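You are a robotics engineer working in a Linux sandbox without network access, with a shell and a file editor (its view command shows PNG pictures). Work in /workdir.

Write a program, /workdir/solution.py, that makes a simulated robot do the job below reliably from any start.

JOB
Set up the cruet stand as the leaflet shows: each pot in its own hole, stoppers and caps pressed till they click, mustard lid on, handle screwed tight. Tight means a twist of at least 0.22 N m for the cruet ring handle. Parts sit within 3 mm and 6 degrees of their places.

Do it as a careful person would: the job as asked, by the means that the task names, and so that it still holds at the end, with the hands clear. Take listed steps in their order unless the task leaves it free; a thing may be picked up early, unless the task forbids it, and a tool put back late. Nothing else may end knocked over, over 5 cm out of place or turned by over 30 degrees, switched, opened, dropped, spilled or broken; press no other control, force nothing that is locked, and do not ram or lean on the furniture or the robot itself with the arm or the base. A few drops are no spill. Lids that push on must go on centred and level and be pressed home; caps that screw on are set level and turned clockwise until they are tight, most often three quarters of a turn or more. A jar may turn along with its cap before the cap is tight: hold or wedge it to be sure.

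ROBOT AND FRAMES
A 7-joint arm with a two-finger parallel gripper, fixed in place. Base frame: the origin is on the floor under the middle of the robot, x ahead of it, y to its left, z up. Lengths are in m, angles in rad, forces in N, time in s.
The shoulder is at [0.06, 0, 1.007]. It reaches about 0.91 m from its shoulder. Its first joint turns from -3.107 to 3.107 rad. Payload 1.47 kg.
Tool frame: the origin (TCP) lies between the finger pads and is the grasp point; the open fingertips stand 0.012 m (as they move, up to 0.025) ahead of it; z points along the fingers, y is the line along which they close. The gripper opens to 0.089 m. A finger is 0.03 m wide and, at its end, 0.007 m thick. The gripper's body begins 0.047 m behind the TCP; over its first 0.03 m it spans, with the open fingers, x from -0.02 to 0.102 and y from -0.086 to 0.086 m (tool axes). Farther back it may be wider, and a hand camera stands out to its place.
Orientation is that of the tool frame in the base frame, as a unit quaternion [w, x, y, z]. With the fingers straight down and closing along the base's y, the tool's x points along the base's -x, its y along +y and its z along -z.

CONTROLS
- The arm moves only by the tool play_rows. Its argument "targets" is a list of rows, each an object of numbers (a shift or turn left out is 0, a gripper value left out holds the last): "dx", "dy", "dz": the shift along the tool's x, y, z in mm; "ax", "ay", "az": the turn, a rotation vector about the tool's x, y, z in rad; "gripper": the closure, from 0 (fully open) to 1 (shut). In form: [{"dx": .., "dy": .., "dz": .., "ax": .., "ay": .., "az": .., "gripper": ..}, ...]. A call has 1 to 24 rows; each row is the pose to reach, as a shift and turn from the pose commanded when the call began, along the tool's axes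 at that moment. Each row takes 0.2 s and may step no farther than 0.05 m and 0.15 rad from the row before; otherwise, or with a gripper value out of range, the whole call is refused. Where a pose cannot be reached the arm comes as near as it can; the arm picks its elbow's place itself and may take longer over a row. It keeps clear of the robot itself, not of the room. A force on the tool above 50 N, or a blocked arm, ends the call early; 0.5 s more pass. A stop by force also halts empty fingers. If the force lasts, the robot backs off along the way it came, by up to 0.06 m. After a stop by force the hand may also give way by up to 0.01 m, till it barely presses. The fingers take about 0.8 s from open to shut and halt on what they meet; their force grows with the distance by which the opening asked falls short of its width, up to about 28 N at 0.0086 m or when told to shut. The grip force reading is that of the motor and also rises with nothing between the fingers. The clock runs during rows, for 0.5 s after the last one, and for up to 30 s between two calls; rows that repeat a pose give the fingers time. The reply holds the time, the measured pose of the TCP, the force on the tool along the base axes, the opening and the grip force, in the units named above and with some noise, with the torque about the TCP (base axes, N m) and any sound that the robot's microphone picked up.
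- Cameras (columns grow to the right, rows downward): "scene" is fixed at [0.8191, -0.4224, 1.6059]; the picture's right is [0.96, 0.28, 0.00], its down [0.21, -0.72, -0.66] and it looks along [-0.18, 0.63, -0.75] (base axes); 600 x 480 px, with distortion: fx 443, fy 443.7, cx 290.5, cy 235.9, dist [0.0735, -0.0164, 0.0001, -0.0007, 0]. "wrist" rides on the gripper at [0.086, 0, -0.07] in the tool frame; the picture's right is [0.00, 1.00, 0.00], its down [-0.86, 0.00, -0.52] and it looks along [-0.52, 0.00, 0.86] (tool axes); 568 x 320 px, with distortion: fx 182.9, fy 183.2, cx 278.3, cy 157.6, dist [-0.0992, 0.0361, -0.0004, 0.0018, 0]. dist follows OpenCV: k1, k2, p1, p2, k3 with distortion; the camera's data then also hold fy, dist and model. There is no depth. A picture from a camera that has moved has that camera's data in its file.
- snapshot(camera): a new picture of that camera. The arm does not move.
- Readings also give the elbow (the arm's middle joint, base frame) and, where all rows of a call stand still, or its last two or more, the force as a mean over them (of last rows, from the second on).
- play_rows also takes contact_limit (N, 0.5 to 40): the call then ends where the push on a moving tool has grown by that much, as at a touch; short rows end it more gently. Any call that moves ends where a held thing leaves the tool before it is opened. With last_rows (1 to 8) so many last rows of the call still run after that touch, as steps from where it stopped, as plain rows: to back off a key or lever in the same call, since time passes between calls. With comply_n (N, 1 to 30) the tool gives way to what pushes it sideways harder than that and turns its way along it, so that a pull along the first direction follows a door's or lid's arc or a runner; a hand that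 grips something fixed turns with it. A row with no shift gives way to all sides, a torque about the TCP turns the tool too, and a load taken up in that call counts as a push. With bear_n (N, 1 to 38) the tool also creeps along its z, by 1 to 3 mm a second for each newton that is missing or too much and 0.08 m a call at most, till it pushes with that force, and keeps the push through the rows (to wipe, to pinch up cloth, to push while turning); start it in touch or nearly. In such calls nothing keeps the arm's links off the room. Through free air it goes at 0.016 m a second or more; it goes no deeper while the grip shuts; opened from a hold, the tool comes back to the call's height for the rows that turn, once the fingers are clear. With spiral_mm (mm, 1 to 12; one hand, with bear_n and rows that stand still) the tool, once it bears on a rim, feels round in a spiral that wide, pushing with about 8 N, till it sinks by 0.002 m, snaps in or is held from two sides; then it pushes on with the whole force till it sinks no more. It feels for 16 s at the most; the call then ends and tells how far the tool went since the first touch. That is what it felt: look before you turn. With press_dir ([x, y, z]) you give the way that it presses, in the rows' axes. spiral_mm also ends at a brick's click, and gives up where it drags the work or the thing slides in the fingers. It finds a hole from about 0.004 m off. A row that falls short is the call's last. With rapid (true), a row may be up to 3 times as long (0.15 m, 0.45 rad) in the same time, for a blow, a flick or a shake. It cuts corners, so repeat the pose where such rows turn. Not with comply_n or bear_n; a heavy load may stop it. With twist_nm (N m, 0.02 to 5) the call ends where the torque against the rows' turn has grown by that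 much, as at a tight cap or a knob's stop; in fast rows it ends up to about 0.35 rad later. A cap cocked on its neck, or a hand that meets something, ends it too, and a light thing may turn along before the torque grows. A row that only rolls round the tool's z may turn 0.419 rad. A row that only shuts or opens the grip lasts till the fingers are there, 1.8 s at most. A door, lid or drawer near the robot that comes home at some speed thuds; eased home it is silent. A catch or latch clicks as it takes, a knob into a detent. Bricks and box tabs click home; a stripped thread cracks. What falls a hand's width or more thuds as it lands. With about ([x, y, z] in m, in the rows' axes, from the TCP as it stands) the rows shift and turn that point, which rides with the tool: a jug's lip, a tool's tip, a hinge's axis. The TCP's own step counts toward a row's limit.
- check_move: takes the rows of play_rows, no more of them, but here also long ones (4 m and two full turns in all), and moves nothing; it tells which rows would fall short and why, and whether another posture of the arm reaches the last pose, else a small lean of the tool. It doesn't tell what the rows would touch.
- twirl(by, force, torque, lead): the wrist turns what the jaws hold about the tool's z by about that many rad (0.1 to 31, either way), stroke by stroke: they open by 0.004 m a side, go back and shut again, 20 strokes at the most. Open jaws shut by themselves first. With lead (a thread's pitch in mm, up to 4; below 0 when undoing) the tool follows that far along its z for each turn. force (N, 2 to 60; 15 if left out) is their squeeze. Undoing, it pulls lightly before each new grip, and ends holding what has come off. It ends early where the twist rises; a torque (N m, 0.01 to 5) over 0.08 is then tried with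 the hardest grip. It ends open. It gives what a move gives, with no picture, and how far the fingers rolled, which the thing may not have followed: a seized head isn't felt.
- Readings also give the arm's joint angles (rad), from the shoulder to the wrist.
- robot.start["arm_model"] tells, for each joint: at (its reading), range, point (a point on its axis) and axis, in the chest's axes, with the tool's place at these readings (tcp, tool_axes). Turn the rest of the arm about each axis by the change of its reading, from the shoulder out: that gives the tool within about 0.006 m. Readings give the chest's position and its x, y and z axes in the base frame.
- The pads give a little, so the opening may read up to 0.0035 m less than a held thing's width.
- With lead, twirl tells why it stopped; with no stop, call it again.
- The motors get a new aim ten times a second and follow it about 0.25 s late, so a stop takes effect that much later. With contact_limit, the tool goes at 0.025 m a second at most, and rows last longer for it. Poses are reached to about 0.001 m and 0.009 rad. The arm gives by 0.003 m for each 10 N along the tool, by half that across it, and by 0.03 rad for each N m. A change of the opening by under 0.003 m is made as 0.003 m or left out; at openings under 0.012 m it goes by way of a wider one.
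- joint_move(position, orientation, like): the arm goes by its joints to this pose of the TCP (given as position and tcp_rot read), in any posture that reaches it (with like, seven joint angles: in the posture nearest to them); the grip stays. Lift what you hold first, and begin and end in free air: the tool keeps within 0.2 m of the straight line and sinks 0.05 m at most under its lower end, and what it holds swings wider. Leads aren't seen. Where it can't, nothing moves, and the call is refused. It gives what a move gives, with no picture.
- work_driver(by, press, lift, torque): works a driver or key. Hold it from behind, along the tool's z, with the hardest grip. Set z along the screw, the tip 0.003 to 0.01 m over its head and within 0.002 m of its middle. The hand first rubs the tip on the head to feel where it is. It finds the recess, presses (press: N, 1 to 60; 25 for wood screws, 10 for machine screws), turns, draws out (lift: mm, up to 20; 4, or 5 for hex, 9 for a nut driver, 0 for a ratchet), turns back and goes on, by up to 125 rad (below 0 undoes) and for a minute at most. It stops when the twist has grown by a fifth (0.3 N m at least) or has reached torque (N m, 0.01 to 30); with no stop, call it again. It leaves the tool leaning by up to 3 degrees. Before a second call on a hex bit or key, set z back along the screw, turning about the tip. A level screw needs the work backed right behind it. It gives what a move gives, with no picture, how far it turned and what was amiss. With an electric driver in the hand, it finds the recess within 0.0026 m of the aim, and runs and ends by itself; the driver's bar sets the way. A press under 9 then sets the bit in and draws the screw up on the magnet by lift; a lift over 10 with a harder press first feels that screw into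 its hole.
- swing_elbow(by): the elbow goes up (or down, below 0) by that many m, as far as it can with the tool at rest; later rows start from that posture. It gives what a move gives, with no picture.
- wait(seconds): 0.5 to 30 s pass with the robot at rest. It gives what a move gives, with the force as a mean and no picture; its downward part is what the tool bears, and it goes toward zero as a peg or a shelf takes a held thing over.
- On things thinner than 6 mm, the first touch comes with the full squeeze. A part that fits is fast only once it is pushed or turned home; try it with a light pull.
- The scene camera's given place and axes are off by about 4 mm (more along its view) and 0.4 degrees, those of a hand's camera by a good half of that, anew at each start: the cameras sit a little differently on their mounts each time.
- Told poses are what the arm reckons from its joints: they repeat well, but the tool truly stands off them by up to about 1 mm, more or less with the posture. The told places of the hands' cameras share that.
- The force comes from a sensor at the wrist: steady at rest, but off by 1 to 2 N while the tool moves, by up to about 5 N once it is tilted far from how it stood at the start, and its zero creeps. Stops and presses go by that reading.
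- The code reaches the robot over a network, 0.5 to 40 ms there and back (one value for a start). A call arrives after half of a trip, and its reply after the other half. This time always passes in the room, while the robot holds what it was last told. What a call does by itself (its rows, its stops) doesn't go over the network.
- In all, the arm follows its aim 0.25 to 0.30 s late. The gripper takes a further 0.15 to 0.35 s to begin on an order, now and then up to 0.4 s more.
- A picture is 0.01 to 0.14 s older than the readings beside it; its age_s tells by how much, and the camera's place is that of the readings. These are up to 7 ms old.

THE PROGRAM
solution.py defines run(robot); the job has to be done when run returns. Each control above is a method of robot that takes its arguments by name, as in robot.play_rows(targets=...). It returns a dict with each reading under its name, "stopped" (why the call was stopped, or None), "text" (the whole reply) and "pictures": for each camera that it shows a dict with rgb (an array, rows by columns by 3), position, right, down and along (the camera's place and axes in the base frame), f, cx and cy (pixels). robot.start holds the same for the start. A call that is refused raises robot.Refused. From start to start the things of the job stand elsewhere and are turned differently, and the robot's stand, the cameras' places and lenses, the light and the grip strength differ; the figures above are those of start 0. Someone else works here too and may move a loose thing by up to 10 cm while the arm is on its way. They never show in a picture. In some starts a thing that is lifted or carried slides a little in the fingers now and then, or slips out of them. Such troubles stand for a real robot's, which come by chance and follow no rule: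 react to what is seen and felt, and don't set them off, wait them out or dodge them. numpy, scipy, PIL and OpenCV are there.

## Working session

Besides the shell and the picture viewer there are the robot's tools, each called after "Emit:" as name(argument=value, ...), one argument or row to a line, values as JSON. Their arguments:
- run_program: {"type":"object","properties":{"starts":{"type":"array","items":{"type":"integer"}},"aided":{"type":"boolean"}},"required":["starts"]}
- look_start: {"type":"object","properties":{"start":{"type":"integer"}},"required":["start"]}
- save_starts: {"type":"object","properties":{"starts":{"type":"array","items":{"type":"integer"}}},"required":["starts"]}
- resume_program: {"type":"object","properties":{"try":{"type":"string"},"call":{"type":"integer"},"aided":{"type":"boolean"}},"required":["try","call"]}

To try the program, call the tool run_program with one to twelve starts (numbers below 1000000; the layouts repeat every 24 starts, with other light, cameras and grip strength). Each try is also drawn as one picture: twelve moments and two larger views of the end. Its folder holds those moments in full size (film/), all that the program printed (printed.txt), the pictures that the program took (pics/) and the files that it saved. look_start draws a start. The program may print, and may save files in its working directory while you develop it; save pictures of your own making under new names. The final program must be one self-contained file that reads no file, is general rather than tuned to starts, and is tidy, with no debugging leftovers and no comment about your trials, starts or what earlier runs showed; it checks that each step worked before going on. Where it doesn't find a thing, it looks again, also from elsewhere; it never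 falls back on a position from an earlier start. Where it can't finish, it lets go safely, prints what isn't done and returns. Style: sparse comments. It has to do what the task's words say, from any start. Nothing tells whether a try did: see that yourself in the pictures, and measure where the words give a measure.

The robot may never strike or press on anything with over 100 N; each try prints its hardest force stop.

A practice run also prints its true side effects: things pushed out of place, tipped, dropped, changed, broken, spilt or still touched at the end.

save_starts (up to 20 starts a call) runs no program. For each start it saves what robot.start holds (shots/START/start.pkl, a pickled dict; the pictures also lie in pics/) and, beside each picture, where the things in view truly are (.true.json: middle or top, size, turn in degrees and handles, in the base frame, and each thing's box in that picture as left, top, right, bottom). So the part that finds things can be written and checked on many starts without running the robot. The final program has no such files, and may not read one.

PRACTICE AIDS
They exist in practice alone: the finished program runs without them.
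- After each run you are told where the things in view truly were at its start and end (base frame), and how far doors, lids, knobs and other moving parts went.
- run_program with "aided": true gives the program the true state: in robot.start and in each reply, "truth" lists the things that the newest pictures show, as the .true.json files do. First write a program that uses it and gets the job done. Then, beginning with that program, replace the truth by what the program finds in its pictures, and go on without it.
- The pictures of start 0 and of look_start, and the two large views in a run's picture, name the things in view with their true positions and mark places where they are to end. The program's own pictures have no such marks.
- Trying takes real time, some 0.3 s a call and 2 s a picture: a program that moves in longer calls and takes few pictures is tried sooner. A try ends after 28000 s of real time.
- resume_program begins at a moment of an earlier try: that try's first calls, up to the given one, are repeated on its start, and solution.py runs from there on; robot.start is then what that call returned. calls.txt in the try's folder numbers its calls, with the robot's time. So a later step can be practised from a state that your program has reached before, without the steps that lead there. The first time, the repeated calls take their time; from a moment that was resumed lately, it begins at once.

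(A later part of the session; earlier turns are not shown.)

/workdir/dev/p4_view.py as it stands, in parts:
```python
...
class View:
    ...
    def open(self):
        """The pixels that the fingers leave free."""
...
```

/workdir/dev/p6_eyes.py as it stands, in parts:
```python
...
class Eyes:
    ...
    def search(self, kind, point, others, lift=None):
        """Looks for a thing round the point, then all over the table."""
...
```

```bash
cd /workdir; sed -n 638,830p runs/028_start308/log.txt | cut -c1-190
```

```text
========= the stopper on the vinegar
    . 390 524.0 joint_move {} [0.2486, 0.4313, 0.8428] [0.2, 0.1, -0.3] 0.0569
    . 391 picture #92
    . 392 528.1 joint_move {} [0.2569, 0.4707, 0.817] [0.2, -0.5, 0.1] 0.0569
    . 393 picture #93
  examine stopper 0.79 lead 0.24 [0.81 0.73] ERR [ 0.1 -0.6 -0.1] tilt 0/0
  off seat [-367.974  127.835 -117.06 ] tilt 0
  plan stopper direct 2.5 best 2.5 
  grasp lean 0 tilt 0 hold [ 6.     0.    39.779] opening 44 away [-0.  0.  1.] j7 -2.5
    . 394 531.9 play_rows {'n': 1, 'to': [0.509]} [0.257, 0.4708, 0.817] [0.2, -0.3, -0.1] 0.0439
    . 395 535.6 joint_move {} [0.2606, 0.4637, 0.8329] [0.2, -0.2, -0.1] 0.0439
    . 396 539.3 joint_move {} [0.2635, 0.4556, 0.848] [0.3, -0.2, -0.1] 0.0439
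    . 397 picture #94
  confirm 0.80 0.80 shift 0.7
  confirmed ERR [ 0.3 -0.7 -0. ] tilt 0/0
    . 398 540.1 play_rows {'n': 1, 'to': [0.1, -0.3, 24.3, 0.001, -0.004, 0.002]} [0.2629, 0.4551, 0.823] [-0.4, -0.1, 0.0] 0.0439
    . 399 542.1 play_rows {'contact_limit': 5, 'n': 7, 'to': [-0.5, 0.0, 33.3, -0.003, 0.003, -0.0]} [0.2647, 0.4553, 0.79] [0.3, -0.5, 0.2] 0.0439
    . 400 542.8 play_rows {'contact_limit': 5, 'n': 1, 'to': [1.0, 0.6, 2.3, 0.001, -0.004, 0.002]} [0.2626, 0.4554, 0.7875] [0.4, -0.3, 0.0] 0.0439
    . 401 543.6 play_rows {'contact_limit': 5, 'n': 1, 'to': [-0.7, -0.5, -0.2, -0.003, 0.003, -0.0]} [0.2638, 0.4554, 0.7879] [0.2, -0.1, -0.2] 0.0439
    . 402 544.3 play_rows {'contact_limit': 5, 'n': 1, 'to': [0.3, 0.1, 0.2, 0.001, -0.004, 0.002]} [0.2631, 0.4553, 0.788] [0.2, -0.3, 0.0] 0.0439
    . 403 545.7 play_rows {'n': 1, 'to': [1.0]} [0.2631, 0.4553, 0.7878] [0.3, -0.2, -0.1] 0.0228
  hold [ 5.832  0.    39.823] lean -0.3
    . 404 547.2 play_rows {'n': 5, 'to': [-0.2, 0.0, -50.0, 0.0, 0.0, 0.0]} [0.263, 0.4548, 0.8377] [0.3, -0.6, -0.5] 0.0228
  in hand firm 0.66 [-0.3 -0.2  0.1] 0.1 slid 0.66 [-0.1 -0.2 -0.1] 0.0 prior ERR [ 0.4 -0.9 -0.2] tilt 0/0
    . 405 picture #95
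  insert lean -0 tilt 0 hold [ 5.553 -0.165 39.891] opening 44 away [-0.  0.  1.] j7 0.0
    . 406 548.3 joint_move {} [0.262, 0.4554, 0.8677] [0.2, -0.3, -0.5] 0.0228
    . 407 550.4 joint_move {} [0.4577, 0.4366, 0.9294] [0.3, -0.1, -0.2] 0.0228
    . 408 552.6 joint_move {} [0.622, 0.3212, 0.9859] [0.5, -0.2, -0.1] 0.0228
    . 409 553.6 joint_move {} [0.6211, 0.3223, 0.9556] [0.3, -0.1, -0.3] 0.0228
  in hand firm 0.68 [-0.3  0.1  0. ] 0.1 slid 0.68 [ 0.2  0.1 -0.4] -0.1 prior ERR [ 1.  -0.9  0.1] tilt 0/0
    . 410 picture #96
  stand gallery 0.91 0.91 shift 0.6 ERR [-0.2 -1.4 -0. ] tilt 0/0 yaw -0.4
  host moved [ 0.66   0.537 -0.117] ERR [ 1.2 -1.2 -0.2] tilt 0/0
    . 411 555.6 play_rows {'contact_limit': 6, 'n': 2, 'to': [0.5, 0.3, 31.8, 0.0, -0.002, 0.003]} [0.6217, 0.3217, 0.9243] [0.4, -0.2, 0.0] 0.0228
    . 412 556.3 play_rows {'contact_limit': 6, 'n': 1, 'to': [0.3, -0.5, 0.5, 0.001, -0.004, 0.003]} [0.6216, 0.3225, 0.9231] [0.5, -0.3, -0.1] 0.0228
    . 413 557.1 play_rows {'contact_limit': 6, 'n': 1, 'to': [-0.0, 0.2, -0.7, -0.006, 0.005, -0.005]} [0.6219, 0.3224, 0.9243] [0.3, -0.3, -0.2] 0.0228
  in hand firm 0.70 [ 0.4 -0.1 -0.1] 0.2 slid 0.70 [ 0.5 -0.1 -0.2] -0.1 prior ERR [ 0.5 -1.2  0.6] tilt 1/0
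    . 414 picture #97
  stand gallery 0.93 0.93 shift 0.4 ERR [ 0.  -1.6 -0. ] tilt 0/0 yaw -0.4
    . 415 558.0 play_rows {'contact_limit': 6, 'n': 1, 'to': [-0.7, 0.4, 5.7, 0.009, 0.005, 0.003]} [0.6213, 0.3217, 0.9189] [0.3, -0.2, -0.1] 0.0228
    . 416 558.8 play_rows {'contact_limit': 6, 'n': 1, 'to': [0.2, 0.2, 0.3, -0.003, -0.004, -0.005]} [0.6213, 0.3216, 0.9176] [0.6, -0.2, 0.0] 0.0228
    . 417 559.5 play_rows {'contact_limit': 6, 'n': 1, 'to': [0.2, 0.1, -1.0, -0.003, -0.002, 0.003]} [0.6222, 0.3215, 0.9188] [0.3, -0.1, -0.1] 0.0228
  hold [ 5.665 -0.115 39.803] lean 0.1
    . 418 560.9 play_rows {'contact_limit': 5, 'comply_n': 2.5, 'n': 6, 'to': [0.0, -0.1, 16.2, 0.0, 0.0, 0.0]} [0.6228, 0.3219, 0.9158] [0.2, -0.1, 0.3] 0.0228 stopped in row 4: the force o
  lowered 5 0 left [ 1.277  0.271 11.16 ] [-0.1  0.   0.4]
    . 419 562.2 play_rows {'contact_limit': 10, 'comply_n': 2.5, 'n': 5, 'to': [0.0, -0.1, 13.2, 0.0, 0.0, -0.0]} [0.6241, 0.3224, 0.916] [0.3, -0.1, 0.0] 0.0228 stopped in row 5: the force 
  lowered 10 0 left [ 2.577  0.771 11.36 ] [0.  0.  0.1]
    . 420 563.0 play_rows {'n': 1, 'to': [0.0, 0.0, -2.0, 0.0, -0.0, 0.0]} [0.6243, 0.3226, 0.9183] [0.3, -0.2, -0.3] 0.0228
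    . 421 563.7 play_rows {'contact_limit': 3, 'n': 1, 'to': [-2.9, -0.5, 1.3, 0.005, -0.008, 0.001]} [0.6218, 0.3215, 0.9164] [0.3, -0.3, -0.2] 0.0228
    . 422 580.9 play_rows {'bear_n': 8, 'spiral_mm': 4, 'n': 3, 'to': []} [0.6217, 0.3225, 0.9158] [-0.7, -0.4, 6.7] 0.0228 the tool went since the first touch: [-0.0009, 0.0004, -0.0001]
    . 423 581.6 play_rows {'n': 1, 'to': [0.7, -0.0, -3.4, 0.0, 0.0, -0.0]} [0.622, 0.3223, 0.9159] [-0.6, -0.1, 4.0] 0.0228
    . 424 582.4 play_rows {'n': 1, 'to': [0.3, -0.1, -1.5, -0.0, 0.0, 0.0]} [0.6221, 0.3217, 0.9159] [-0.2, 0.1, 2.5] 0.0228
    . 425 583.5 play_rows {'contact_limit': 5, 'comply_n': 2.5, 'n': 5, 'to': [-0.0, -0.0, 13.3, 0.0, -0.0, 0.0]} [0.6227, 0.3224, 0.916] [0.3, 0.1, -0.1] 0.0228 stopped in row 4: the force 
  lowered 5 4 left [ 1.177  0.771 11.36 ] [0.  0.2 0. ]
    . 426 584.3 play_rows {'n': 1, 'to': [0.0, 0.0, -2.0, -0.0, 0.0, 0.0]} [0.6227, 0.3223, 0.9178] [0.2, -0.1, -0.2] 0.0228
    . 427 585.0 play_rows {'contact_limit': 3, 'n': 1, 'to': [-1.4, 0.0, 0.8, 0.003, -0.009, -0.001]} [0.6214, 0.3215, 0.9169] [0.2, -0.2, -0.3] 0.0228
    . 428 602.2 play_rows {'bear_n': 8, 'spiral_mm': 6, 'n': 3, 'to': []} [0.6158, 0.3251, 0.9155] [0.8, -1.9, 8.1] 0.0228 the tool went since the first touch: [-0.0065, 0.0033, -0.0003]
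    . 429 603.0 play_rows {'n': 1, 'to': [0.9, 0.1, -3.4, -0.0, -0.0, 0.0]} [0.6161, 0.3259, 0.9157] [0.5, -1.6, 4.2] 0.0228
    . 430 603.7 play_rows {'n': 1, 'to': [0.3, 0.2, -1.6, -0.0, -0.0, -0.0]} [0.6166, 0.3255, 0.9156] [0.2, -1.2, 2.9] 0.0228
    . 431 604.5 play_rows {'n': 1, 'to': [0.2, 0.1, -1.0, -0.0, -0.0, 0.0]} [0.6159, 0.3254, 0.9157] [0.5, -1.0, 2.3] 0.0228
    . 432 605.6 play_rows {'contact_limit': 5, 'comply_n': 2.5, 'n': 5, 'to': [0.0, -0.0, 13.1, -0.0, -0.0, 0.0]} [0.6165, 0.3258, 0.9157] [0.4, -0.7, 1.0] 0.0228 stopped in row 4: the force
  lowered 5 6 left [-5.023  4.171 11.06 ] [ 0.1 -0.6  1.1]
    . 433 607.1 play_rows {'n': 5, 'to': [2.4, 6.2, -39.9, 0.003, -0.0, -0.003]} [0.6217, 0.3211, 0.9554] [0.6, -0.4, -0.3] 0.0228
  insert lean 0 tilt 0 hold [ 5.665 -0.115 39.803] opening 44 away [ 0. -0.  1.] j7 0.0
    . 434 607.9 joint_move {} [0.6218, 0.3212, 0.9556] [0.3, -0.4, -0.1] 0.0228
  in hand firm 0.69 [-0.6  0.1 -0.2] -0.1 slid 0.69 [ 0.   0.1 -0.8] -0.3 prior ERR [ 1.8 -0.8  0. ] tilt 0/3
    . 435 picture #98
  stand gallery 0.91 0.92 shift 1.0 ERR [ 0.9 -1.  -0. ] tilt 0/0 yaw -0.3
  host moved [-1.015  0.568  0.097] ERR [ 0.3 -1.  -0.1] tilt 0/0
    . 436 610.0 play_rows {'contact_limit': 6, 'n': 2, 'to': [0.2, -2.4, 32.1, 0.001, -0.004, -0.001]} [0.6207, 0.324, 0.9231] [0.5, -0.3, 0.0] 0.0228
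    . 437 610.7 play_rows {'contact_limit': 6, 'n': 1, 'to': [-0.1, 0.6, -0.4, -0.001, 0.003, -0.001]} [0.6206, 0.3238, 0.9235] [0.3, -0.3, 0.0] 0.0228
    . 438 611.5 play_rows {'contact_limit': 6, 'n': 1, 'to': [0.1, 0.5, -0.0, -0.001, 0.003, -0.001]} [0.6203, 0.3228, 0.9233] [0.5, -0.3, 0.1] 0.0228
  in hand firm 0.73 [ 0.2 -0.1 -0.1] 0.3 slid 0.73 [ 0.6 -0.1 -0.5] -0.1 prior ERR [ 0.8 -0.6 -0.2] tilt 0/3
    . 439 picture #99
  stand gallery 0.92 0.93 shift 0.7 ERR [ 0.8 -0.7 -0. ] tilt 0/0 yaw -0.1
    . 440 612.4 play_rows {'contact_limit': 6, 'n': 1, 'to': [0.7, -0.7, 4.8, 0.001, 0.001, -0.001]} [0.6215, 0.3238, 0.9196] [0.3, -0.4, 0.1] 0.0228
    . 441 613.1 play_rows {'contact_limit': 6, 'n': 1, 'to': [-0.8, -0.4, 1.1, 0.001, 0.001, -0.001]} [0.6203, 0.3239, 0.9183] [0.5, -0.8, -0.2] 0.0228
    . 442 613.9 play_rows {'contact_limit': 6, 'n': 1, 'to': [0.2, 0.3, -0.2, -0.002, -0.002, 0.007]} [0.6204, 0.3238, 0.918] [0.4, -0.3, 0.0] 0.0228
  hold [ 5.236 -0.112 39.549] lean 0.3
    . 443 615.6 play_rows {'contact_limit': 5, 'comply_n': 2.5, 'n': 6, 'to': [-0.1, 0.0, 15.5, 0.0, 0.0, 0.0]} [0.6211, 0.3242, 0.906] [-0.2, -0.3, 4.2] 0.0228
  lowered 5 0 left [0.5   0.451 1.54 ] [-0.6  0.   4.2]
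    . 444 616.8 play_rows {'n': 3, 'to': [-1.4, -0.0, 5.0, -0.0, 0.0, 0.0]} [0.621, 0.3245, 0.9055] [-1.1, -0.8, 10.1] 0.0228
    . 445 617.9 play_rows {'n': 3, 'to': [-1.6, -0.0, 5.0, -0.0, -0.0, 0.0]} [0.6203, 0.3243, 0.9045] [-1.4, -0.8, 13.9] 0.0228 heard: snap
    . 446 618.9 play_rows {'n': 2, 'to': [1.5, -0.1, -6.4, 0.0, -0.0, -0.0]} [0.62, 0.3242, 0.9045] [0.3, -0.1, 6.0] 0.0228
    . 447 619.6 play_rows {'n': 1, 'to': [0.7, -0.1, -2.5, -0.0, -0.0, 0.0]} [0.6203, 0.3241, 0.9045] [-0.1, -0.1, 4.1] 0.0228
    . 448 620.4 play_rows {'n': 1, 'to': [0.4, -0.1, -1.5, 0.0, -0.0, -0.0]} [0.6204, 0.3242, 0.9046] [0.0, -0.3, 2.2] 0.0228
    . 449 621.5 play_rows {'n': 1, 'to': [0.507]} [0.6202, 0.3239, 0.903] [0.2, -0.3, 0.2] 0.0437
    . 450 623.1 play_rows {'n': 5, 'to': [0.4, -0.1, -60.0, -0.0, -0.0, -0.0]} [0.6199, 0.3238, 0.9629] [0.5, -0.5, -0.1] 0.0437
    . 451 625.3 joint_move {} [0.6077, 0.3431, 0.9604] [0.4, -0.5, 0.4] 0.0437
    . 452 picture #100
    . 453 629.1 joint_move {} [0.6351, 0.3057, 0.9599] [0.4, -0.3, -0.1] 0.0437
    . 454 picture #101
  examine stopper 0.79 lead 0.16 [0.82 0.76] ERR [0.4 0.2 0.9] tilt 20/0
  stand gallery 0.94 0.94 shift 0.5 ERR [ 0.4 -0.6 -0. ] tilt 0/0 yaw 0.0
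  off seat [-0.781  5.091  1.746] tilt 20
  plan stopper direct 4.4 best 4.4 
  grasp lean 0 tilt 20 hold [ 6.     0.    39.779] opening 44 away [0. 0. 1.] j7 -1.6
    . 455 633.9 play_rows {'n': 1, 'to': [0.509]} [0.6349, 0.306, 0.9598] [0.4, -0.3, 0.0] 0.0437
    . 456 635.4 joint_move {} [0.6294, 0.3139, 0.962] [0.5, -0.4, 0.1] 0.0437
    . 457 picture #102
  confirm 0.79 0.79 shift 0.4
  confirmed ERR [0.5 0.  0.5] tilt 18/0
    . 458 636.2 play_rows {'n': 1, 'to': [-8.0, -0.0, 22.5, -0.012, -0.021, -0.001]} [0.6286, 0.3137, 0.9393] [0.7, 0.4, 0.1] 0.0437
    . 459 638.4 play_rows {'contact_limit': 5, 'n': 8, 'to': [-11.1, 0.1, 33.4, 0.004, -0.001, 0.003]} [0.6293, 0.3133, 0.9032] [0.5, -0.5, 0.2] 0.0437
    . 460 639.1 play_rows {'contact_limit': 5, 'n': 1, 'to': [0.1, -0.5, 1.2, 0.001, -0.001, 0.002]} [0.6284, 0.3141, 0.9015] [0.4, -0.3, 0.3] 0.0437
    . 461 639.9 play_rows {'contact_limit': 5, 'n': 1, 'to': [-0.3, 0.2, -0.8, 0.0, -0.004, -0.007]} [0.6294, 0.3137, 0.903] [0.4, -0.3, -0.2] 0.0437
    . 462 640.6 play_rows {'contact_limit': 5, 'n': 1, 'to': [-0.2, -0.7, 0.9, -0.006, 0.007, 0.004]} [0.6283, 0.3136, 0.9017] [0.4, -0.4, -0.2] 0.0437
    . 463 642.4 play_rows {'n': 1, 'to': [1.0]} [0.6282, 0.3136, 0.9018] [0.3, -0.4, -0.1] 0.0228
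  hold [ 5.926  0.    39.449] lean 0.2
    . 464 643.9 play_rows {'n': 5, 'to': [15.8, -0.1, -47.5, -0.0, 0.0, -0.0]} [0.6278, 0.3137, 0.9522] [0.5, -0.3, -1.5] 0.0228
  in hand firm 0.76 [ 0.5 -0.1  1.1] 0.9 slid 0.77 [-1.2 -0.2  3.3] 0.1 prior ERR [0.8 0.  0.4] tilt 18/0
    . 465 picture #103
  insert lean 0 tilt 0 hold [ 4.737 -0.17  42.794] opening 44 away [ 0. -0.  1.] j7 0.0
    . 466 646.5 joint_move {} [0.6206, 0.3239, 0.9583] [0.7, -0.3, -1.7] 0.0228
  in hand firm 0.82 [-0.2 -0.2 -0.2] 0.5 slid 0.81 [-0.  -0.2 -0.5] 0.1 prior ERR [-0.3 -1.3 -3.1] tilt 0/18
    . 467 picture #104
  stand gallery 0.89 0.89 shift 0.6 ERR [ 0.7 -0.9 -0. ] tilt 0/0 yaw -0.1
  host moved [-0.201  0.727  0.009] ERR [ 14.9   9.  -56.1] tilt 0/18
    . 468 648.6 play_rows {'contact_limit': 6, 'n': 2, 'to': [0.2, -0.1, 31.9, -0.001, 0.009, -0.002]} [0.6214, 0.3242, 0.937] [1.1, -0.3, -0.5] 0.0228 stopped in row 2: the force on the too
TROUBLE the hand did not get there (stopped in row 2: the force on the tool changed by as much as was asked; the commanded pose now lies on the row's line, as far along as the tool got) 
    . 469 651.2 play_rows {'contact_limit': 15, 'n': 2, 'to': [0.7, 0.3, -50.0, -0.0, -0.0, -0.0]} [0.6214, 0.3237, 0.9869] [0.6, -0.3, -1.9] 0.0228
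  set down lean 1 tilt 1 hold [ 4.4   -0.321 42.557] opening 44 away [0. 0. 1.] j7 -1.6
    . 470 652.9 joint_move {'offlike': np.float64(0.11)} [0.5067, 0.3766, 0.9448] [0.7, -0.7, -1.5] 0.0 stopped: the held thing left the tool; the commanded pose is now the measured one
TROUBLE the stopper slipped out 
    . 471 654.1 play_rows {'n': 1, 'to': [0.865]} [0.5062, 0.3779, 0.9448] [0.6, -0.3, -0.2] 0.012
    . 472 656.6 play_rows {'contact_limit': 15, 'n': 2, 'to': [0.4, 0.5, -50.0, -0.0, -0.0, 0.0]} [0.5063, 0.3775, 0.9954] [0.7, -0.3, -0.3] 0.012
    . 473 658.8 joint_move {} [0.4472, 0.4252, 0.8538] [0.5, -0.2, -0.1] 0.012
    . 474 659.6 joint_move {} [0.4471, 0.4256, 0.8246] [0.6, -0.1, 0.1] 0.012
    . 475 picture #105
    . 476 660.8 joint_move {} [0.4464, 0.4255, 0.8533] [0.5, -0.5, 0.0] 0.012
    . 477 662.8 joint_move {} [0.4739, 0.4358, 0.845] [0.5, -0.3, -0.4] 0.012
    . 478 665.5 joint_move {} [0.4635, 0.4434, 0.8523] [0.5, -0.3, -0.4] 0.012
    . 479 666.3 joint_move {} [0.4628, 0.4441, 0.8224] [0.6, -0.3, -0.4] 0.012
    . 480 picture #106
SEEK stopper
    . 481 668.1 play_rows {'n': 1, 'to': [0.0]} [0.4631, 0.4434, 0.8222] [0.7, -0.3, -0.3] 0.0888
    . 482 669.6 joint_move {} [0.3881, 0.3823, 0.9144] [1.0, -0.4, 0.0] 0.0888
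    . 483 picture #107
    . 484 671.9 joint_move {} [0.3856, 0.4257, 0.922] [0.8, -0.1, 0.1] 0.0888
    . 485 picture #108
    . 486 675.2 joint_move {} [0.5475, 0.341, 0.9447] [0.5, -0.3, -0.3] 0.0888
    . 487 picture #109
  find stopper [(array([0.47 , 0.372, 0.858]), np.float64(0.23)), (array([0.398, 0.382, 0.754]), np.float64(0.02)), (array([0.558, 0.36 , 0.81 ]), np.float64(0.26))]
    . 488 680.0 joint_move {} [0.0506, 0.5301, 1.1191] [0.2, 0.1, -0.5] 0.0888
    . 489 picture #110
    . 490 682.3 joint_move {} [0.3164, 0.4633, 1.12] [0.5, -0.2, -0.1] 0.0888
    . 491 picture #111
    . 492 683.9 joint_move {} [0.5143, 0.2728, 1.1194] [0.7, -0.3, -0.2] 0.0888
    . 493 picture #112
    . 494 689.1 joint_move {} [0.5746, -0.1288, 1.1199] [0.7, -0.3, -0.1] 0.0888
    . 495 picture #113
    . 496 691.4 joint_move {} [0.5692, 0.1456, 1.1198] [0.6, -0.2, -0.1] 0.0888
    . 497 picture #114
    . 498 692.8 joint_move {} [0.4278, 0.381, 1.1195] [0.2, -0.2, -0.2] 0.0888
    . 499 picture #115
    . 500 696.8 joint_move {'offlike': np.float64(0.15)} [0.4187, 0.3725, 1.1215] [0.4, -0.2, -0.3] 0.0888
    . 501 700.0 joint_move {} [0.4074, 0.3597, 1.1195] [0.5, -0.4, -0.3] 0.0888
    . 502 picture #116
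    . 503 703.9 joint_move {} [0.5092, 0.2182, 1.1179] [0.3, -0.2, -0.2] 0.0888
    . 504 707.7 joint_move {} [0.5572, 0.0522, 1.1191] [0.4, -0.2, -0.2] 0.0888
    . 505 picture #117
  find stopper [(array([0.172, 0.466, 0.76 ]), np.float64(0.74)), (array([0.472, 0.372, 0.85 ]), np.float64(0.11))]
    . 506 711.5 joint_move {'offlike': np.float64(0.23)} [0.4679, 0.3189, 1.1215] [0.5, -0.5, -0.3] 0.0888
    . 507 714.7 joint_move {} [0.2414, 0.498, 1.1195] [0.3, -0.4, -0.5] 0.0888
    . 508 picture #118
    . 509 716.2 joint_move {} [0.4663, 0.34, 1.1202] [0.5, -0.5, -0.6] 0.0888
    . 510 picture #119
    . 511 717.6 joint_move {} [0.5824, 0.091, 1.1198] [0.5, -0.2, -0.2] 0.0888
    . 512 picture #120
    . 513 722.1 joint_move {} [0.4943, -0.3038, 1.1195] [0.3, -0.6, -0.1] 0.0888
    . 514 picture #121
    . 515 724.3 joint_move {} [0.5879, -0.0469, 1.1204] [0.3, -0.4, -0.5] 0.0888
    . 516 picture #122
    . 517 726.5 joint_move {} [0.5416, 0.2223, 1.1193] [0.2, -0.4, -0.3] 0.0888
    . 518 picture #123
    . 519 730.6 joint_move {'offlike': np.float64(0.12)} [0.5298, 0.2181, 1.1217] [0.3, -0.2, -0.4] 0.0888
    . 520 733.8 joint_move {} [0.5141, 0.211, 1.1206] [0.3, -0.2, -0.6] 0.0888
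    . 521 picture #124
    . 522 737.7 joint_move {} [0.5581, 0.0427, 1.1195] [0.1, -0.2, -0.6] 0.0888
    . 523 741.5 joint_move {} [0.5436, -0.1297, 1.12] [0.3, -0.1, -0.3] 0.0888
    . 524 picture #125
  find stopper [(array([0.17 , 0.468, 0.765]), np.float64(0.83)), (array([0.491, 0.384, 0.81 ]), np.float64(0.23))]
TROUBLE the stopper is nowhere to be seen 
    . 525 745.0 joint_move {} [0.566, 0.1494, 1.0092] [0.7, -0.1, -0.3] 0.0888
    . 526 747.7 joint_move {} [0.4141, 0.3949, 0.8944] [0.4, 0.0, -0.3] 0.0888
    . 527 748.5 joint_move {} [0.4141, 0.3948, 0.8648] [0.4, -0.1, -0.3] 0.0888
    . 528 picture #126
    . 529 750.9 joint_move {} [0.4412, 0.3826, 0.8675] [0.3, -0.2, -0.3] 0.0888
    . 530 picture #127
SEEK stopper
    . 531 752.1 joint_move {} [0.3882, 0.3826, 0.9144] [0.1, 0.1, -0.4] 0.0888
    . 532 picture #128
```

```bash
cd /workdir; python3 - <<'E'
import glob,re,collections
res=collections.defaultdict(list); low=collections.defaultdict(collections.Counter)
for f in sorted(glob.glob('runs/0*_start*/log.txt')):
    cur=None; prev=None
    for l in open(f):
        m=re.match(r'========= the (\w+) on the (\w+)',l)
        if m: cur=m.group(1)
        m=re.match(r'  lowered (\d+) (\d+)',l)
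        if m and f>'runs/020': low[cur][m.group(1)+'/'+m.group(2)]+=1
        if l.startswith('    . ') and 'play_rows' in l:
            v=re.findall(r'\[([^\]]*)\]',l)
            try: fz=float(v[2].split(',')[2])
            except Exception: fz=None
            if 'heard' in l:
                res[(cur,re.search(r'heard: (\w+)',l).group(1))].append((prev,fz))
            prev=fz
for k,v in res.items():
    print(k,len(v),sorted(round(max(a or 0,b or 0)) for a,b in v))
for k,v in low.items(): print(k,dict(v))
E
sed -n 1,171p dev/p2_shapes.py
```

```text
('cap', 'snap') 74 [-1, 6, 6, 6, 8, 8, 8, 9, 9, 9, 9, 9, 9, 10, 10, 10, 10, 11, 11, 11, 11, 12, 12, 12, 12, 12, 12, 12, 12, 12, 12, 12, 13, 13, 13, 13, 13, 13, 13, 13, 13, 13, 13, 14, 14, 14, 14, 14, 14, 14, 14, 14, 14, 14, 14, 14, 14, 14, 14, 14, 14, 14, 15, 15, 15, 15, 15, 15, 15, 15, 16, 16, 17, 18]
('stopper', 'snap') 58 [11, 12, 12, 12, 12, 13, 13, 13, 14, 14, 14, 15, 15, 16, 16, 16, 16, 16, 16, 17, 17, 17, 18, 18, 19, 19, 20, 20, 20, 20, 20, 20, 22, 22, 22, 23, 23, 23, 23, 24, 24, 24, 24, 24, 24, 25, 25, 25, 26, 26, 27, 27, 28, 28, 29, 29, 30, 32]
sleeve {'5/0': 16, '10/0': 5, '5/4': 1}
gallery {'5/0': 16, '10/0': 7, '5/4': 4}
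mustard {'5/0': 15, '10/0': 1, '5/4': 1}
pepper {'5/0': 16, '10/0': 2, '5/4': 2}
salt {'5/0': 13, '10/0': 1}
lid {'5/0': 13, '10/0': 1, '5/4': 1}
cap {'5/0': 26, '10/0': 2}
vinegar {'5/0': 12, '10/0': 1}
oil {'5/0': 13, '10/0': 3, '5/4': 3, '5/6': 2}
stopper {'5/0': 24, '10/0': 3, '5/4': 2, '5/6': 1}
handle {'5/0': 10, '10/0': 3, '5/4': 1}
from p1_base import *  # DEV


SHAKER = Turned([(14.5, 0), (16.5, 2), (16.5, 56), (13.3, 56.1), (13.3, 62.5), (12, 64)])
CRUET = Turned([(21, 0), (23.5, 3), (23.5, 68), (21, 74), (12.5, 85), (10.7, 90), (10.7, 107), (12.5, 109),
                (12.5, 114)])
STEM = Turned([(12.5, 0), (12.5, 23), (5.8, 31), (5.8, 75), (3, 78)])
STUD = Turned([(6, 77), (4, 79), (4, 93), (1, 98)])
TURNED = {
    'sleeve': Turned([(14, 0), (14, 28)]),
    'mustard': Turned([(17.5, 0), (20, 3), (20, 54)]),
    'salt': SHAKER, 'pepper': SHAKER, 'oil': CRUET, 'vinegar': CRUET,
    'lid': Turned([(14, 0), (16, 2), (16, 6), (20, 6.1), (20, 9), (5.5, 12), (5, 16), (7.8, 20), (7.8, 24), (4, 28)]),
    'cap': Turned([(17, 0), (17, 13), (12.5, 17), (5, 18)]),
    'stopper': Turned([(5.7, 0), (7, 3), (7, 11), (11.8, 11.1), (11.8, 23.5), (10, 26.5), (6, 28)]),
}
RING_HEIGHT, RING_RADIUS, RING_WIRE = 98.5 * MM, 22 * MM, 4 * MM
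# Where each pot goes, in mm on the foot (y toward the cruets), and the radii of its pad and hole.
SEATS = {'mustard': (0, -38.7, 18, 21), 'pepper': (66, -36, 14.7, 17.5), 'salt': (-66, -36, 14.7, 17.5),
         'vinegar': (58, 30, 21.5, 24.5), 'oil': (-58, 30, 21.5, 24.5)}
FOOT_TOP = 22 * MM


def handle_shape(p):
    wire = np.hypot(np.hypot(p[..., 0], p[..., 2] - RING_HEIGHT) - RING_RADIUS, p[..., 1]) - RING_WIRE
    return np.minimum(STEM(p), wire)


def gallery_shape(p):
    plate = box(p, (0, -1, 3), (93.7, 64.2, 3))
    for x, y, _, hole in SEATS.values():
        plate = np.maximum(plate, hole * MM - off_axis(p, x, y))
    return np.minimum(plate, box(p, (0, 0, 15), (13, 13, 15)))


def foot_shape(p):
    return np.minimum(np.minimum(box(p, (0, 0, 11), (99.3, 69.3, 11), 13.5), box(p, (0, 0, 39), (6, 6, 38))), STUD(p))


def rack_shape(p):
    return np.minimum(box(p, (0, 0, 4), (135, 140, 4)), box(p, (0, 15, 11), (50, 14, 11)))


def rails_shape(p):
    rails = box(np.concatenate([np.abs(p[..., :1]), p[..., 1:]], -1), (28, 60, 8), (3.5, 60, 8))
    return np.minimum(np.minimum(box(p, (0, 0, 4), (135, 140, 4)), rails), box(p, (-85, -85, 10), (4, 4, 10), 4))


def leaflet_shape(p):
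    return box((p - [0, 0, 0.1325]) @ rot([54.2 * DEG, 0, 0]), (0, 0, 0), (210, 162, 2))


@dataclass
class Kind:
    shape: object
    height: float
    radius: float
    marks: tuple = ()  # mouths, pads and fixtures as discs: x, y, z, radius (mm), and the way they face

    @property
    def bound(self):
        return np.hypot(self.height / 2, self.radius)

    @cached_property
    def corners(self):
        return np.transpose(grid(*zip(self.skin.min(0), self.skin.max(0))))

    @cached_property
    def skin(self):
        """Points on the surface, about 6 mm apart."""
        across, along = np.arange(-self.radius, self.radius + 0.006, 0.006), np.arange(0, self.height + 0.006, 0.006)
        p = np.stack(np.meshgrid(across, across, along), -1).reshape(-1, 3)
        p = p[np.abs(self.shape(p)) < 0.0035]
        for _ in range(2):
            p = p - self.shape(p)[:, None] * unit(slope(self.shape, p))
        return p


ENDS = {'sleeve': [(0, 0, 28, 9, 1), (0, 0, 0, 9, -1)], 'mustard': [(0, 0, 54, 16.5, 1)], 'lid': [(0, 0, 22, 7.8, 1)],
        'cap': [(0, 0, 17.3, 9, 1), (0, 0, 0, 14, -1)], 'stopper': [(0, 0, 27, 9, 1), (0, 0, 0, 5.7, -1)],
        'salt': [(0, 0, 64, 10.3, 1)], 'pepper': [(0, 0, 64, 10.3, 1)],
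        'oil': [(0, 0, 114, 7.3, 1)], 'vinegar': [(0, 0, 114, 7.3, 1)]}
KINDS = {name: Kind(s, s.outline[-1, 1], s.outline[:, 0].max(), ENDS.get(name, ())) for name, s in TURNED.items()}
KINDS.update(
    handle=Kind(handle_shape, 0.125, 0.0265), gallery=Kind(gallery_shape, 0.03, 0.115),
    foot=Kind(foot_shape, 0.098, 0.122, [(x, y, 22, pad, 1) for x, y, pad, _ in SEATS.values()]),
    rack=Kind(rack_shape, 0.022, 0.192, [(x, 15, 22, 14, 1) for x in (-36, -12, 12, 36)]),
    rails=Kind(rails_shape, 0.02, 0.195, [(-85, -85, 17, 5, 1)] + [(x, y, 15, 4, 1) for x in (-28, 28) for y in range(4, 120, 8)]),
    leaflet=Kind(leaflet_shape, 0.265, 0.232))
BOARDS = ('rack', 'rails')
CLASSES = ('board', 'leaflet', 'foot', 'gallery', 'sleeve', 'mustard', 'lid', 'salt', 'pepper', 'cap', 'oil', 'vinegar',
           'stopper', 'handle', 'mark')


@dataclass(eq=False)
class Thing:
    kind: str
    T: np.ndarray
    placed: bool = False

    @property
    def label(self):
        return 'board' if self.kind in BOARDS else self.kind

    @property
    def axis(self):
        return self.T[:3, 2]

    @property
    def middle(self):
        return self.at(KINDS[self.kind].height / 2)

    def at(self, height):
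        return self.T[:3, 3] + height * self.axis

    def skin(self, most):
        points = KINDS[self.kind].skin
        return apply(self.T, points[np.linspace(0, len(points) - 1, min(most, len(points))).astype(int)])

    def distance(self, points):
        return KINDS[self.kind].shape((points - self.T[:3, 3]) @ self.T[:3, :3])


def clearance(balls, things, most=0.03, floor=TABLE):
    """The least gap between each set of balls (..., n, 4) and the floor or the things."""
    flat = balls.reshape(-1, 4)
    *centres, r = np.ascontiguousarray(flat.T)
    low, high = np.array(centres) - r, np.array(centres) + r
    gap, lowest, highest = np.minimum(low[2] - floor, most), low.min(1), high.max(1)
    for thing in things:
        corners = apply(thing.T, KINDS[thing.kind].corners)
        start, end = corners.min(0) - most, corners.max(0) + most
        if (lowest < end).all() and (highest > start).all():
            near = np.flatnonzero(((low < end[:, None]) & (high > start[:, None])).all(0))
            gap[near] = np.minimum(gap[near], thing.distance(flat[near, :3]) - r[near])
    return gap.reshape(balls.shape[:-1]).min(-1)


def as_balls(points, radius=0.0):
    return np.concatenate([points, np.full(points.shape[:-1] + (1,), radius)], -1)


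def floor_under(point, things):
    column = np.array([(*point[:2], z) for z in np.arange(TABLE, max(point[2], TABLE + MM), 0.5 * MM)])
    return column[clearance(as_balls(column[:, None]), things) < 0.1 * MM, 2].max()


def moved(T, balls):
    p = apply(T, balls[:, :3])
    return np.concatenate([p, np.broadcast_to(balls[:, 3:], p.shape[:-1] + (1,))], -1)


# ---------------------------------------------------------------- the hand

def tip_depth(width):
    return np.sqrt(0.055 ** 2 - (width / 2 - 0.009) ** 2) - 0.0299


def hand_balls(width):
    """The hand as balls (x, y, z, radius) in the tool frame; the pads are points."""
    w, t = width / 2 / MM, tip_depth(width) / MM
    pads = [(x, w + y, t - z, 0) for x in (-15, -7.5, 0, 7.5, 15) for y in (0, 7) for z in (0, 7, 14, 22, 30, 38)]
    links = [(x, w + 10, t - z, 4) for x in (-8, 0, 8) for z in (11, 19, 28, 37)]
    links += [(x, w + 11, t - 46, 9) for x in (-8, 8)] + [(x, (w + 31) / 2 + 2, (t - 122) / 2 + 8, 8) for x in (-8, 8)]
    links += [(0, w + 19, t - 54, 12), (0, w + 27, t - 63, 13), (0, w + 34, t - 76, 16)]
    links += [(x, y, -58, 14) for x in (-9, 9) for y in (0, 14, 28, 42)]
    links += [(x, y, -82, 22) for x in (-12, 12) for y in (0, 18, 36)]
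    links += [(x, y, -115, 30) for x in (-11, 11) for y in (0, 24)] + [(0, 55, -145, 20)]
    links += [(-43, 6, -92, 20), (-43, 6, -115, 20), (90, 4, -80, 24), (68, 0, -105, 14), (50, 0, -122, 14)]
    links += [(0, 0, z, 48) for z in (-175, -210, -245, -280)]
    return np.unique(np.vstack([pads + links, np.multiply(pads + links, (1, -1, 1, 1))]), axis=0) * MM
```

```bash
cd /workdir/dev; cat p7_plan.py; cat p1_base.py
```

```text
from p6_eyes import *  # DEV


# ---------------------------------------------------------------- choosing grips

QUARTERS = (0, 90, 180, 270)
# Where a part may be gripped: half its width there, the heights from and to (mm), and the turns about its axis.
BANDS = {
    'sleeve': [(14, 0, 28, (0,))], 'mustard': [(20, 3, 54, (0,))], 'cap': [(17, 0, 13, (0,))],
    'salt': [(16.5, 2, 56, (0,))], 'pepper': [(16.5, 2, 56, (0,))],
    'oil': [(23.5, 3, 68, (0,))], 'vinegar': [(23.5, 3, 68, (0,))],
    'lid': [(7.8, 19, 25, (0,)), (20, 6, 9, (0,))], 'stopper': [(11.8, 11, 23.5, (0,))],
    'handle': [(5.8, 32, 70, (70, 90, 110, 250, 270, 290)), (4, 108, 123, (0, 180))],
    'gallery': [(13, 6, 30, QUARTERS)], 'foot': [(6, 22, 77, QUARTERS)],
}
# The tilts at which a part can be let go on the table, besides upright.
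RESTS = {'gallery': (), 'handle': (97,), 'lid': (125, 90), 'stopper': (90, 105)}
TURNS = turn_z(np.arange(24) * 15 * DEG)
HOVER = 0.06
GAP = 1.5 * MM


@dataclass
class Grips:
    holds: np.ndarray  # the part's pose in the tool frame
    cost: np.ndarray
    width: float


@dataclass
class Way:
    """How the hand gets to a part, or away from it."""
    T: np.ndarray
    hold: np.ndarray
    width: float
    opening: float
    away: np.ndarray
    q: np.ndarray

    @property
    def pose(self):
        return self.T @ self.hold


def own_gap(kind, holds, balls):
    return KINDS[kind].shape(apply(inv(holds), balls[:, :3])) - balls[:, 3]


@cache
def grips_on(kind, band):
    """Grips with the part's axis between the pads, at any lean and place on them."""
    half, low, high = np.multiply(band[:3], MM)
    tip, inset = tip_depth(2 * half), min(0.008, (high - low) / 2)
    lean, turn, height, x, depth = grid(np.arange(-170, 181, 10) * DEG, np.multiply(band[3], DEG),
                                        np.linspace(low + inset, high - inset, 1 + int((high - low) / 0.018)),
                                        np.arange(-12, 13, 6) * MM, np.array([2.5, 4.5, 7, 10, 13, 18]) * MM)
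    R = rot(np.outer(np.pi - lean, [0, 1, 0])) @ rot(np.outer(turn, UP))
    holds = frame(R, np.c_[x, 0 * x, tip - depth] - R[:, :, 2] * height[:, None])
    heights = np.linspace(low, high, 30)
    line = apply(holds, np.outer(heights, UP))
    inside = np.minimum(0.015 - np.abs(line[..., 0]), 0.019 - np.abs(line[..., 2] - tip + 0.019))
    touching = inside > MM
    chord = touching.mean(1) * (high - low)
    lever = np.abs(touching @ heights / np.maximum(touching.sum(1), 1) - KINDS[kind].height / 2)
    cost = 1.5 * short_of(chord, min(high - low, 0.026)) + 4 * short_of(inside.max(1), 0.012) ** 2 + lever / 0.06
    hand = hand_balls(2 * half)
    gaps = own_gap(kind, holds, hand)
    good = (chord > min(0.45 * (high - low), 0.01)) & (gaps > np.where(hand[:, 3] > 0, GAP, -0.4 * MM)).all(1)
    return Grips(holds[good], cost[good], 2 * half)


def alike(kind, T):
    """The poses in which the part looks the same."""
    poses = T @ TURNS if kind in TURNED else T[None]
    return np.concatenate([poses, about_middle(kind, poses, FLIP)]) if kind == 'sleeve' else poses


class Stance:
    """The ways to have the hand on a part in one of some poses; each is checked only when it comes into question."""

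    def __init__(self, arm, part, grips, poses, rise=0.05, care=1.0, gap=GAP):
        self.chain, self.kind, self.grips, self.poses, self.rise, self.gap = arm.chain, part.kind, grips, poses, rise, gap
        others = [thing for thing in arm.things if thing is not part]
        self.fixed = [thing for thing in others if thing.label in ('board', 'foot', 'gallery')]
        self.loose = [thing for thing in others if thing not in self.fixed]
        T = poses[None, :, :3].astype(np.float32) @ inv(grips.holds)[:, None].astype(np.float32)
        tilt, stretch = angle_between(T[..., 2], -UP), norm(T[..., 3] - 0.272 * T[..., 2] - self.chain.shoulder)
        hand = hand_balls(grips.width + 0.009)
        hand = hand[(hand[:, 3] > 0.015) | (hand[:, 2] == hand[:, 2].max())].astype(np.float32)
        possible = (tilt < 100 * DEG) & (stretch < 0.725)
        up = T[possible][:, 2]
        possible[possible] = up[:, 3] + (up[:, :3] @ hand[:, :3].T - hand[:, 3]).min(1) > TABLE + gap
        cost = care * (tilt / (50 * DEG)) ** 2 + 0.5 * np.maximum(-T[..., 2, 0], 0) + 8 * np.maximum(stretch - 0.66, 0)
        self.cost = np.where(possible, cost + 0.6, np.inf)
        self.unchecked, self.ways = possible, {}

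    def tightness(self, T, balls, shifts):
        """A cost for how closely the balls pass things when the tool is shifted so."""
        balls = moved(T, balls)[:, None] + as_balls(shifts)[..., None, :]
        fixed = clearance(balls, self.fixed, 0.006).min(1)
        loose = clearance(balls, self.loose, 0.012, 0).min(1)
        return np.where(np.minimum(fixed, loose) > self.gap, short_of(fixed, 0.005) + 3 * short_of(loose, 0.012) ** 2, np.inf)

    def check(self, rows, cols):
        expected, width = self.cost[rows, cols] - 0.6, self.grips.width
        self.unchecked[rows, cols], self.cost[rows, cols] = False, np.inf
        holds = self.grips.holds[rows]
        T = self.poses[cols] @ inv(holds)
        ok = np.isfinite(self.tightness(T, hand_balls(width + 0.009), np.zeros((1, 3))))
        if not ok.any():
            return
        q, reached = self.chain.postures(T[ok])
        reached &= self.chain.inverse(shifted(T[ok], UP * self.rise), q, 6)[1]
        reached &= clearance(self.chain.balls(q)[0], self.fixed + self.loose) > 0.01
        ok[ok] = reached
        if not ok.any():
            return
        rows, cols, expected, holds, T, q = rows[ok], cols[ok], expected[ok], holds[ok], T[ok], q[reached]
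        carrying = self.tightness(T, hand_balls(width), np.outer(np.linspace(0, self.rise, 6), UP))
        closing, need = T[:, :3, 1], np.minimum(own_gap(self.kind, holds, hand_balls(width)).min(1) + 3 * MM, GAP)
        for away in (unit(UP - closing * closing[:, 2:]), -T[:, :3, 2]):
            shifts = away[:, None] * np.array([0, 0.15, 0.35, 0.65, 1])[:, None] * HOVER
            reached = self.chain.inverse(shifted(T, away * HOVER), q, 6)[1]
            for opening in (min(width + 0.02, OPEN), width + 0.009):
                hand = hand_balls(opening)
                gap = own_gap(self.kind, inv(shifted(T[:, None], shifts)) @ self.poses[cols, None], hand).min((1, 2))
                cost = expected + np.maximum(carrying, self.tightness(T, hand, shifts)) + short_of(gap, 0.008)
                for i in np.flatnonzero(reached & (gap > need) & (cost < self.cost[rows, cols] - 1e-3)):
                    self.cost[rows[i], cols[i]] = cost[i]
                    self.ways[rows[i], cols[i]] = Way(T[i], holds[i], width, opening, away[i], q[i])


def cheapest(*stances, most=np.inf):
    """The cost of the best grip that serves all the stances, and its way for each; no ways if there is none."""
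    while True:
        total = stances[0].grips.cost + sum(stance.cost.min(1) for stance in stances)
        row = total.argmin()
        if not total[row] < most:
            return np.inf, []
        unsure = [stance for stance in stances if stance.unchecked[row, stance.cost[row].argmin()]]
        if not unsure:
            return total[row], [stance.ways[row, stance.cost[row].argmin()] for stance in stances]
        stance = unsure[0]
        rows, cols = np.nonzero(stance.unchecked & (total < most)[:, None])
        first = np.argsort(total[rows] + stance.cost[rows, cols] - stance.cost.min(1)[rows])[:80]
        stance.check(rows[first], cols[first])


class Ground:
    """A map of the heights on the table, which is known to reach as far as the points on it."""
    CELL, SIZE = 0.01, 300

    def __init__(self, things, points):
        self.height, within = np.full((self.SIZE,) * 2, TABLE), np.zeros((self.SIZE,) * 2, np.uint8)
        skins = np.vstack([apply(thing.T, KINDS[thing.kind].skin) for thing in things])
        np.maximum.at(self.height, self.cells(skins), skins[:, 2])
        cv2.fillConvexPoly(within, cv2.convexHull(np.transpose(self.cells(np.vstack([skins, points]))[::-1])), 1)
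        flat = ndimage.maximum_filter(self.height, 3) - ndimage.minimum_filter(self.height, 3) < 0.003
        self.inland, self.room, self.even = (ndimage.distance_transform_edt(mask) * self.CELL
                                             for mask in (within, self.height < TABLE + 0.011, flat))

    def cells(self, points):
        return tuple(np.moveaxis((points[..., :2] / self.CELL + self.SIZE / 2).astype(np.int32), -1, 0))

    def spots(self, part, shoulder):
        """Places for the part, the best first."""
        bound, half = KINDS[part.kind].bound, KINDS[part.kind].corners[:, :2].max(0).min()
        points = np.dstack([*(np.indices(self.height.shape) + 0.5 - self.SIZE / 2) * self.CELL, self.height])
        score = np.minimum(self.room - bound, 0.08) + np.minimum(self.inland, 0.07) + 2 * np.minimum(self.even - bound, 0)
        score -= 0.25 * np.abs(norm((points - shoulder)[..., :2]) - 0.52) + 0.05 * norm(points - part.middle)
        score[(self.even < half) | (self.room < half + 0.02) | (self.inland < 0.03)] = -np.inf
        for _ in range(6):
            if np.isfinite(score.max()):
                spot = points[np.unravel_index(score.argmax(), score.shape)]
                score[norm(points - spot) < 0.05] = -np.inf
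                yield spot

    def bears(self, kind, poses):
        under = self.cells(apply(poses, Thing(kind, np.eye(4)).skin(200)))
        return ((self.even[under] > 0) & (self.room[under] > 0.015) & (self.inland[under] > 0)).all(1)


def rests(kind, spot, shoulder, tilts=None):
    """For each way that the part can rest on the spot, the poses that amount to it."""
    inward = heading(shoulder - spot)
    for tilt in (0, *RESTS.get(kind, (90,))) if tilts is None else tilts:
        for turn in (0,) if tilt in (0, 180) else (0, 60, -60, 120, -120, 180):
            R = rot(UP * (inward + (turn + 90) * DEG)) @ rot([tilt * DEG, 0, 0])
            origin = -R[:, 2] * KINDS[kind].height / 2 * [1, 1, 0] - UP * (KINDS[kind].skin @ R[2]).min()
            T = frame(R, spot + origin)
            if tilt in (0, 180):
                yield T @ TURNS
            else:
                yield T @ turn_z(np.array([0, np.pi])) if kind == 'handle' else alike(kind, T)


class Planner:
    """Finds how to take a part to its seat: at once, or by way of a spot where it is taken anew."""

    def __init__(self, arm):
        self.arm, self.visited = arm, np.zeros((0, 3))

    def stances(self, part, poses, *demands):
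        return [Stance(self.arm, part, grips_on(part.kind, band), poses, *demands) for band in BANDS[part.kind]]

    @staticmethod
    def leg(picks, places, most):
        options = [(cheapest(*pair, most=most - 2 * i), 2 * i) for i, pair in enumerate(zip(picks, places))]
        return min(((cost + extra, ways) for (cost, ways), extra in options), key=lambda option: option[0])

    def rests(self, part, tilts=None):
        ground, shoulder = Ground([thing for thing in self.arm.things if thing is not part], self.visited), self.arm.chain.shoulder
        for spot in ground.spots(part, shoulder):
            options = (poses[ground.bears(part.kind, poses)] for poses in rests(part.kind, spot, shoulder, tilts))
            yield [poses for poses in options if len(poses)]

    def plan(self, part, seats, rise, care):
        """The way to pick the part and the poses to take it to, if there is any."""
        self.visited = np.vstack([self.visited, part.skin(50)])
        picks, places = self.stances(part, alike(part.kind, part.T)), self.stances(part, seats, rise, care, 2 * GAP)
        cost, ways = self.leg(picks, places, 14)
        best = (cost, ways[0], seats) if ways else (20, None, None)
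        aside = None
        for options in self.rests(part) if cost > 6 else ():
            for drop, poses in itertools.product((0, 5 * MM), options):
                first, ways = self.leg(picks, self.stances(part, shifted(poses, UP * drop)), best[0] - 3 - drop / 0.002)
                if ways:
                    aside = aside or (ways[0], poses)
                    again = self.stances(part, alike(part.kind, shifted(ways[1].pose, -UP * drop)))
                    first += 1 + drop / 0.002
                    total = first + self.leg(again, places, best[0] - first)[0]
                    best = (total, ways[0], poses) if total < best[0] else best
            if best[1]:
                break
        log('  plan %s direct %.1f best %.1f' % (part.kind, cost, best[0]), 'staged' if best[2] is not seats else '')  # DEV
        return best[1:] if best[1] else aside or self.aside(part)

    def aside(self, part):
        """The same to get the part to any free spot; none if it cannot be gripped."""
        picks = self.stances(part, alike(part.kind, part.T))
        for options in itertools.chain(self.rests(part), self.rests(part, (180,))):
            for poses in options:
                ways = self.leg(picks, self.stances(part, poses), 14)[1]
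                if ways:
                    return ways[0], poses
        return None

    def placing(self, poses, drops, rise=0.05, care=1.0):
        """The way to put the held part in one of the poses, or to let it go just over them, if there is one."""
        grips = Grips(self.arm.hold[None], np.zeros(1), self.arm.width + MM)
        for drop in drops:
            ways = cheapest(Stance(self.arm, self.arm.held, grips, shifted(poses, UP * drop), rise, care, GAP / 2))[1]
            if ways:
                return ways[0]
        return None
"""Sets up the cruet stand: sleeve, gallery, pots, lid and caps, cruets, stoppers, ring handle."""
import base64
import contextlib
import io
import itertools
from dataclasses import dataclass
from functools import cache, cached_property

import cv2
import numpy as np
from numpy.linalg import inv
from scipy import ndimage, optimize
from scipy.spatial.transform import Rotation
from devlog import *  # DEV

MM = 1e-3
DEG = np.pi / 180
UP = np.array([0.0, 0.0, 1.0])
TABLE = 0.74
OPEN = 0.0888
BODY = 0.26  # the room that the robot itself needs round the origin


class Trouble(Exception):
    """A step did not work out; it may be tried again."""


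# ---------------------------------------------------------------- geometry

def dot(a, b):
    return np.einsum('...i,...i', a, b)


def norm(v):
    return np.sqrt(dot(v, v))


def unit(v):
    return np.asarray(v) / (norm(v)[..., None] + 1e-12)


def rot(vec):
    return Rotation.from_rotvec(vec).as_matrix()


def rotvec(R):
    return Rotation.from_matrix(R).as_rotvec()


def frame(R=np.eye(3), p=(0.0, 0.0, 0.0)):
    R, p = np.asarray(R), np.asarray(p)
    T = np.zeros(np.broadcast_shapes(R.shape[:-2], p.shape[:-1]) + (4, 4))
    T[..., :3, :3], T[..., :3, 3], T[..., 3, 3] = R, p, 1
    return T


def apply(T, points):
    """Points (n, 3) or (3,) through one pose, or (n, 3) through many."""
    shift = T[..., :3, 3] if T.ndim == 2 else T[..., None, :3, 3]
    return np.asarray(points) @ np.swapaxes(T[..., :3, :3], -1, -2) + shift


def shifted(T, by):
    return frame(p=by) @ T


def turn_z(angle):
    return frame(rot(np.multiply.outer(angle, UP)))


def heading(v):
    return np.arctan2(v[..., 1], v[..., 0])


def level(angle):
    return np.stack([np.cos(angle), np.sin(angle), 0 * angle], -1)


def angle_between(a, b):
    return np.arccos(np.clip(dot(unit(a), unit(b)), -1, 1))


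def swing(a, b):
    """The smallest rotation that takes direction a to direction b."""
    n = np.cross(a, b)
    if norm(n) < 1e-9:
        n = np.cross(a, [0.6, 0.8, 0.1])
    return rot(unit(n) * angle_between(a, b))


def tool_rot(yaw, tilt=0.0):
    """Fingers down, the camera looking toward yaw; tilt swings the fingers that way."""
    return rot(np.multiply.outer(yaw, UP)) @ rot(np.multiply.outer(tilt, [0, -1, 0])) @ np.diag([-1.0, 1.0, -1.0])


def grid(*axes):
    """Every combination of the values, one array for each axis."""
    return [values.ravel() for values in np.meshgrid(*axes, indexing='ij')]


def short_of(value, enough):
    return np.maximum(0, 1 - value / enough)


# ---------------------------------------------------------------- shapes, as signed distances

def beyond(a, b):
    """The signed distance to where both distances, at right angles to each other, are negative."""
    return np.sqrt(np.maximum(a, 0) ** 2 + np.maximum(b, 0) ** 2) + np.minimum(np.maximum(a, b), 0)


def off_axis(p, x=0.0, y=0.0):
    return np.sqrt((p[..., 0] - x * MM) ** 2 + (p[..., 1] - y * MM) ** 2)


def box(p, centre, half, corner=0.0):
    x, y, z = (np.abs(p[..., i] - centre[i] * MM) - half[i] * MM for i in range(3))
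    return beyond(beyond(x + corner * MM, y + corner * MM) - corner * MM, z)


def slope(shape, p, step=0.3 * MM):
    d = shape(p[..., None, :] + step * np.vstack([np.eye(3), -np.eye(3)]))
    return (d[..., :3] - d[..., 3:]) / (2 * step)


class Turned:
    """A solid of revolution about z, from its outline (radius, height) in mm."""
    STEP, RIM = 0.25, 30.0

    def __init__(self, outline):
        line = np.array(outline, float)
        self.outline = line * MM
        r = np.arange(0, line[:, 0].max() + self.RIM, self.STEP)
        z = np.arange(-self.RIM, line[-1, 1] + self.RIM, self.STEP)
        p = np.stack(np.meshgrid(r, z, indexing='ij'), -1)
        line = np.vstack([[0, line[0, 1]], line, [0, line[-1, 1]]])
        d = np.full(p.shape[:2], np.inf)
        for a, b in zip(line, line[1:]):
            t = np.clip((p - a) @ (b - a) / ((b - a) @ (b - a) + 1e-12), 0, 1)
            d = np.minimum(d, norm(p - a - t[..., None] * (b - a)))
        inside = p[..., 0] < np.interp(z, line[1:-1, 1], line[1:-1, 0], left=-1, right=-1)
        self.table = (np.where(inside, -d, d) * MM).astype(np.float32)

    def __call__(self, p):
        u = off_axis(p) / (self.STEP * MM)
        v = (p[..., 2] / MM + self.RIM) / self.STEP
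        rows, cols = self.table.shape
        uc, vc = np.minimum(u, rows - 1.001), np.clip(v, 0, cols - 1.001)
        i, j = uc.astype(np.intp), vc.astype(np.intp)
        a, b, t, k = uc - i, vc - j, self.table.ravel(), i * cols + j
        d = (t[k] * (1 - b) + t[k + 1] * b) * (1 - a) + (t[k + cols] * (1 - b) + t[k + cols + 1] * b) * a
        return d + np.sqrt((u - uc) ** 2 + (v - vc) ** 2) * self.STEP * MM
```

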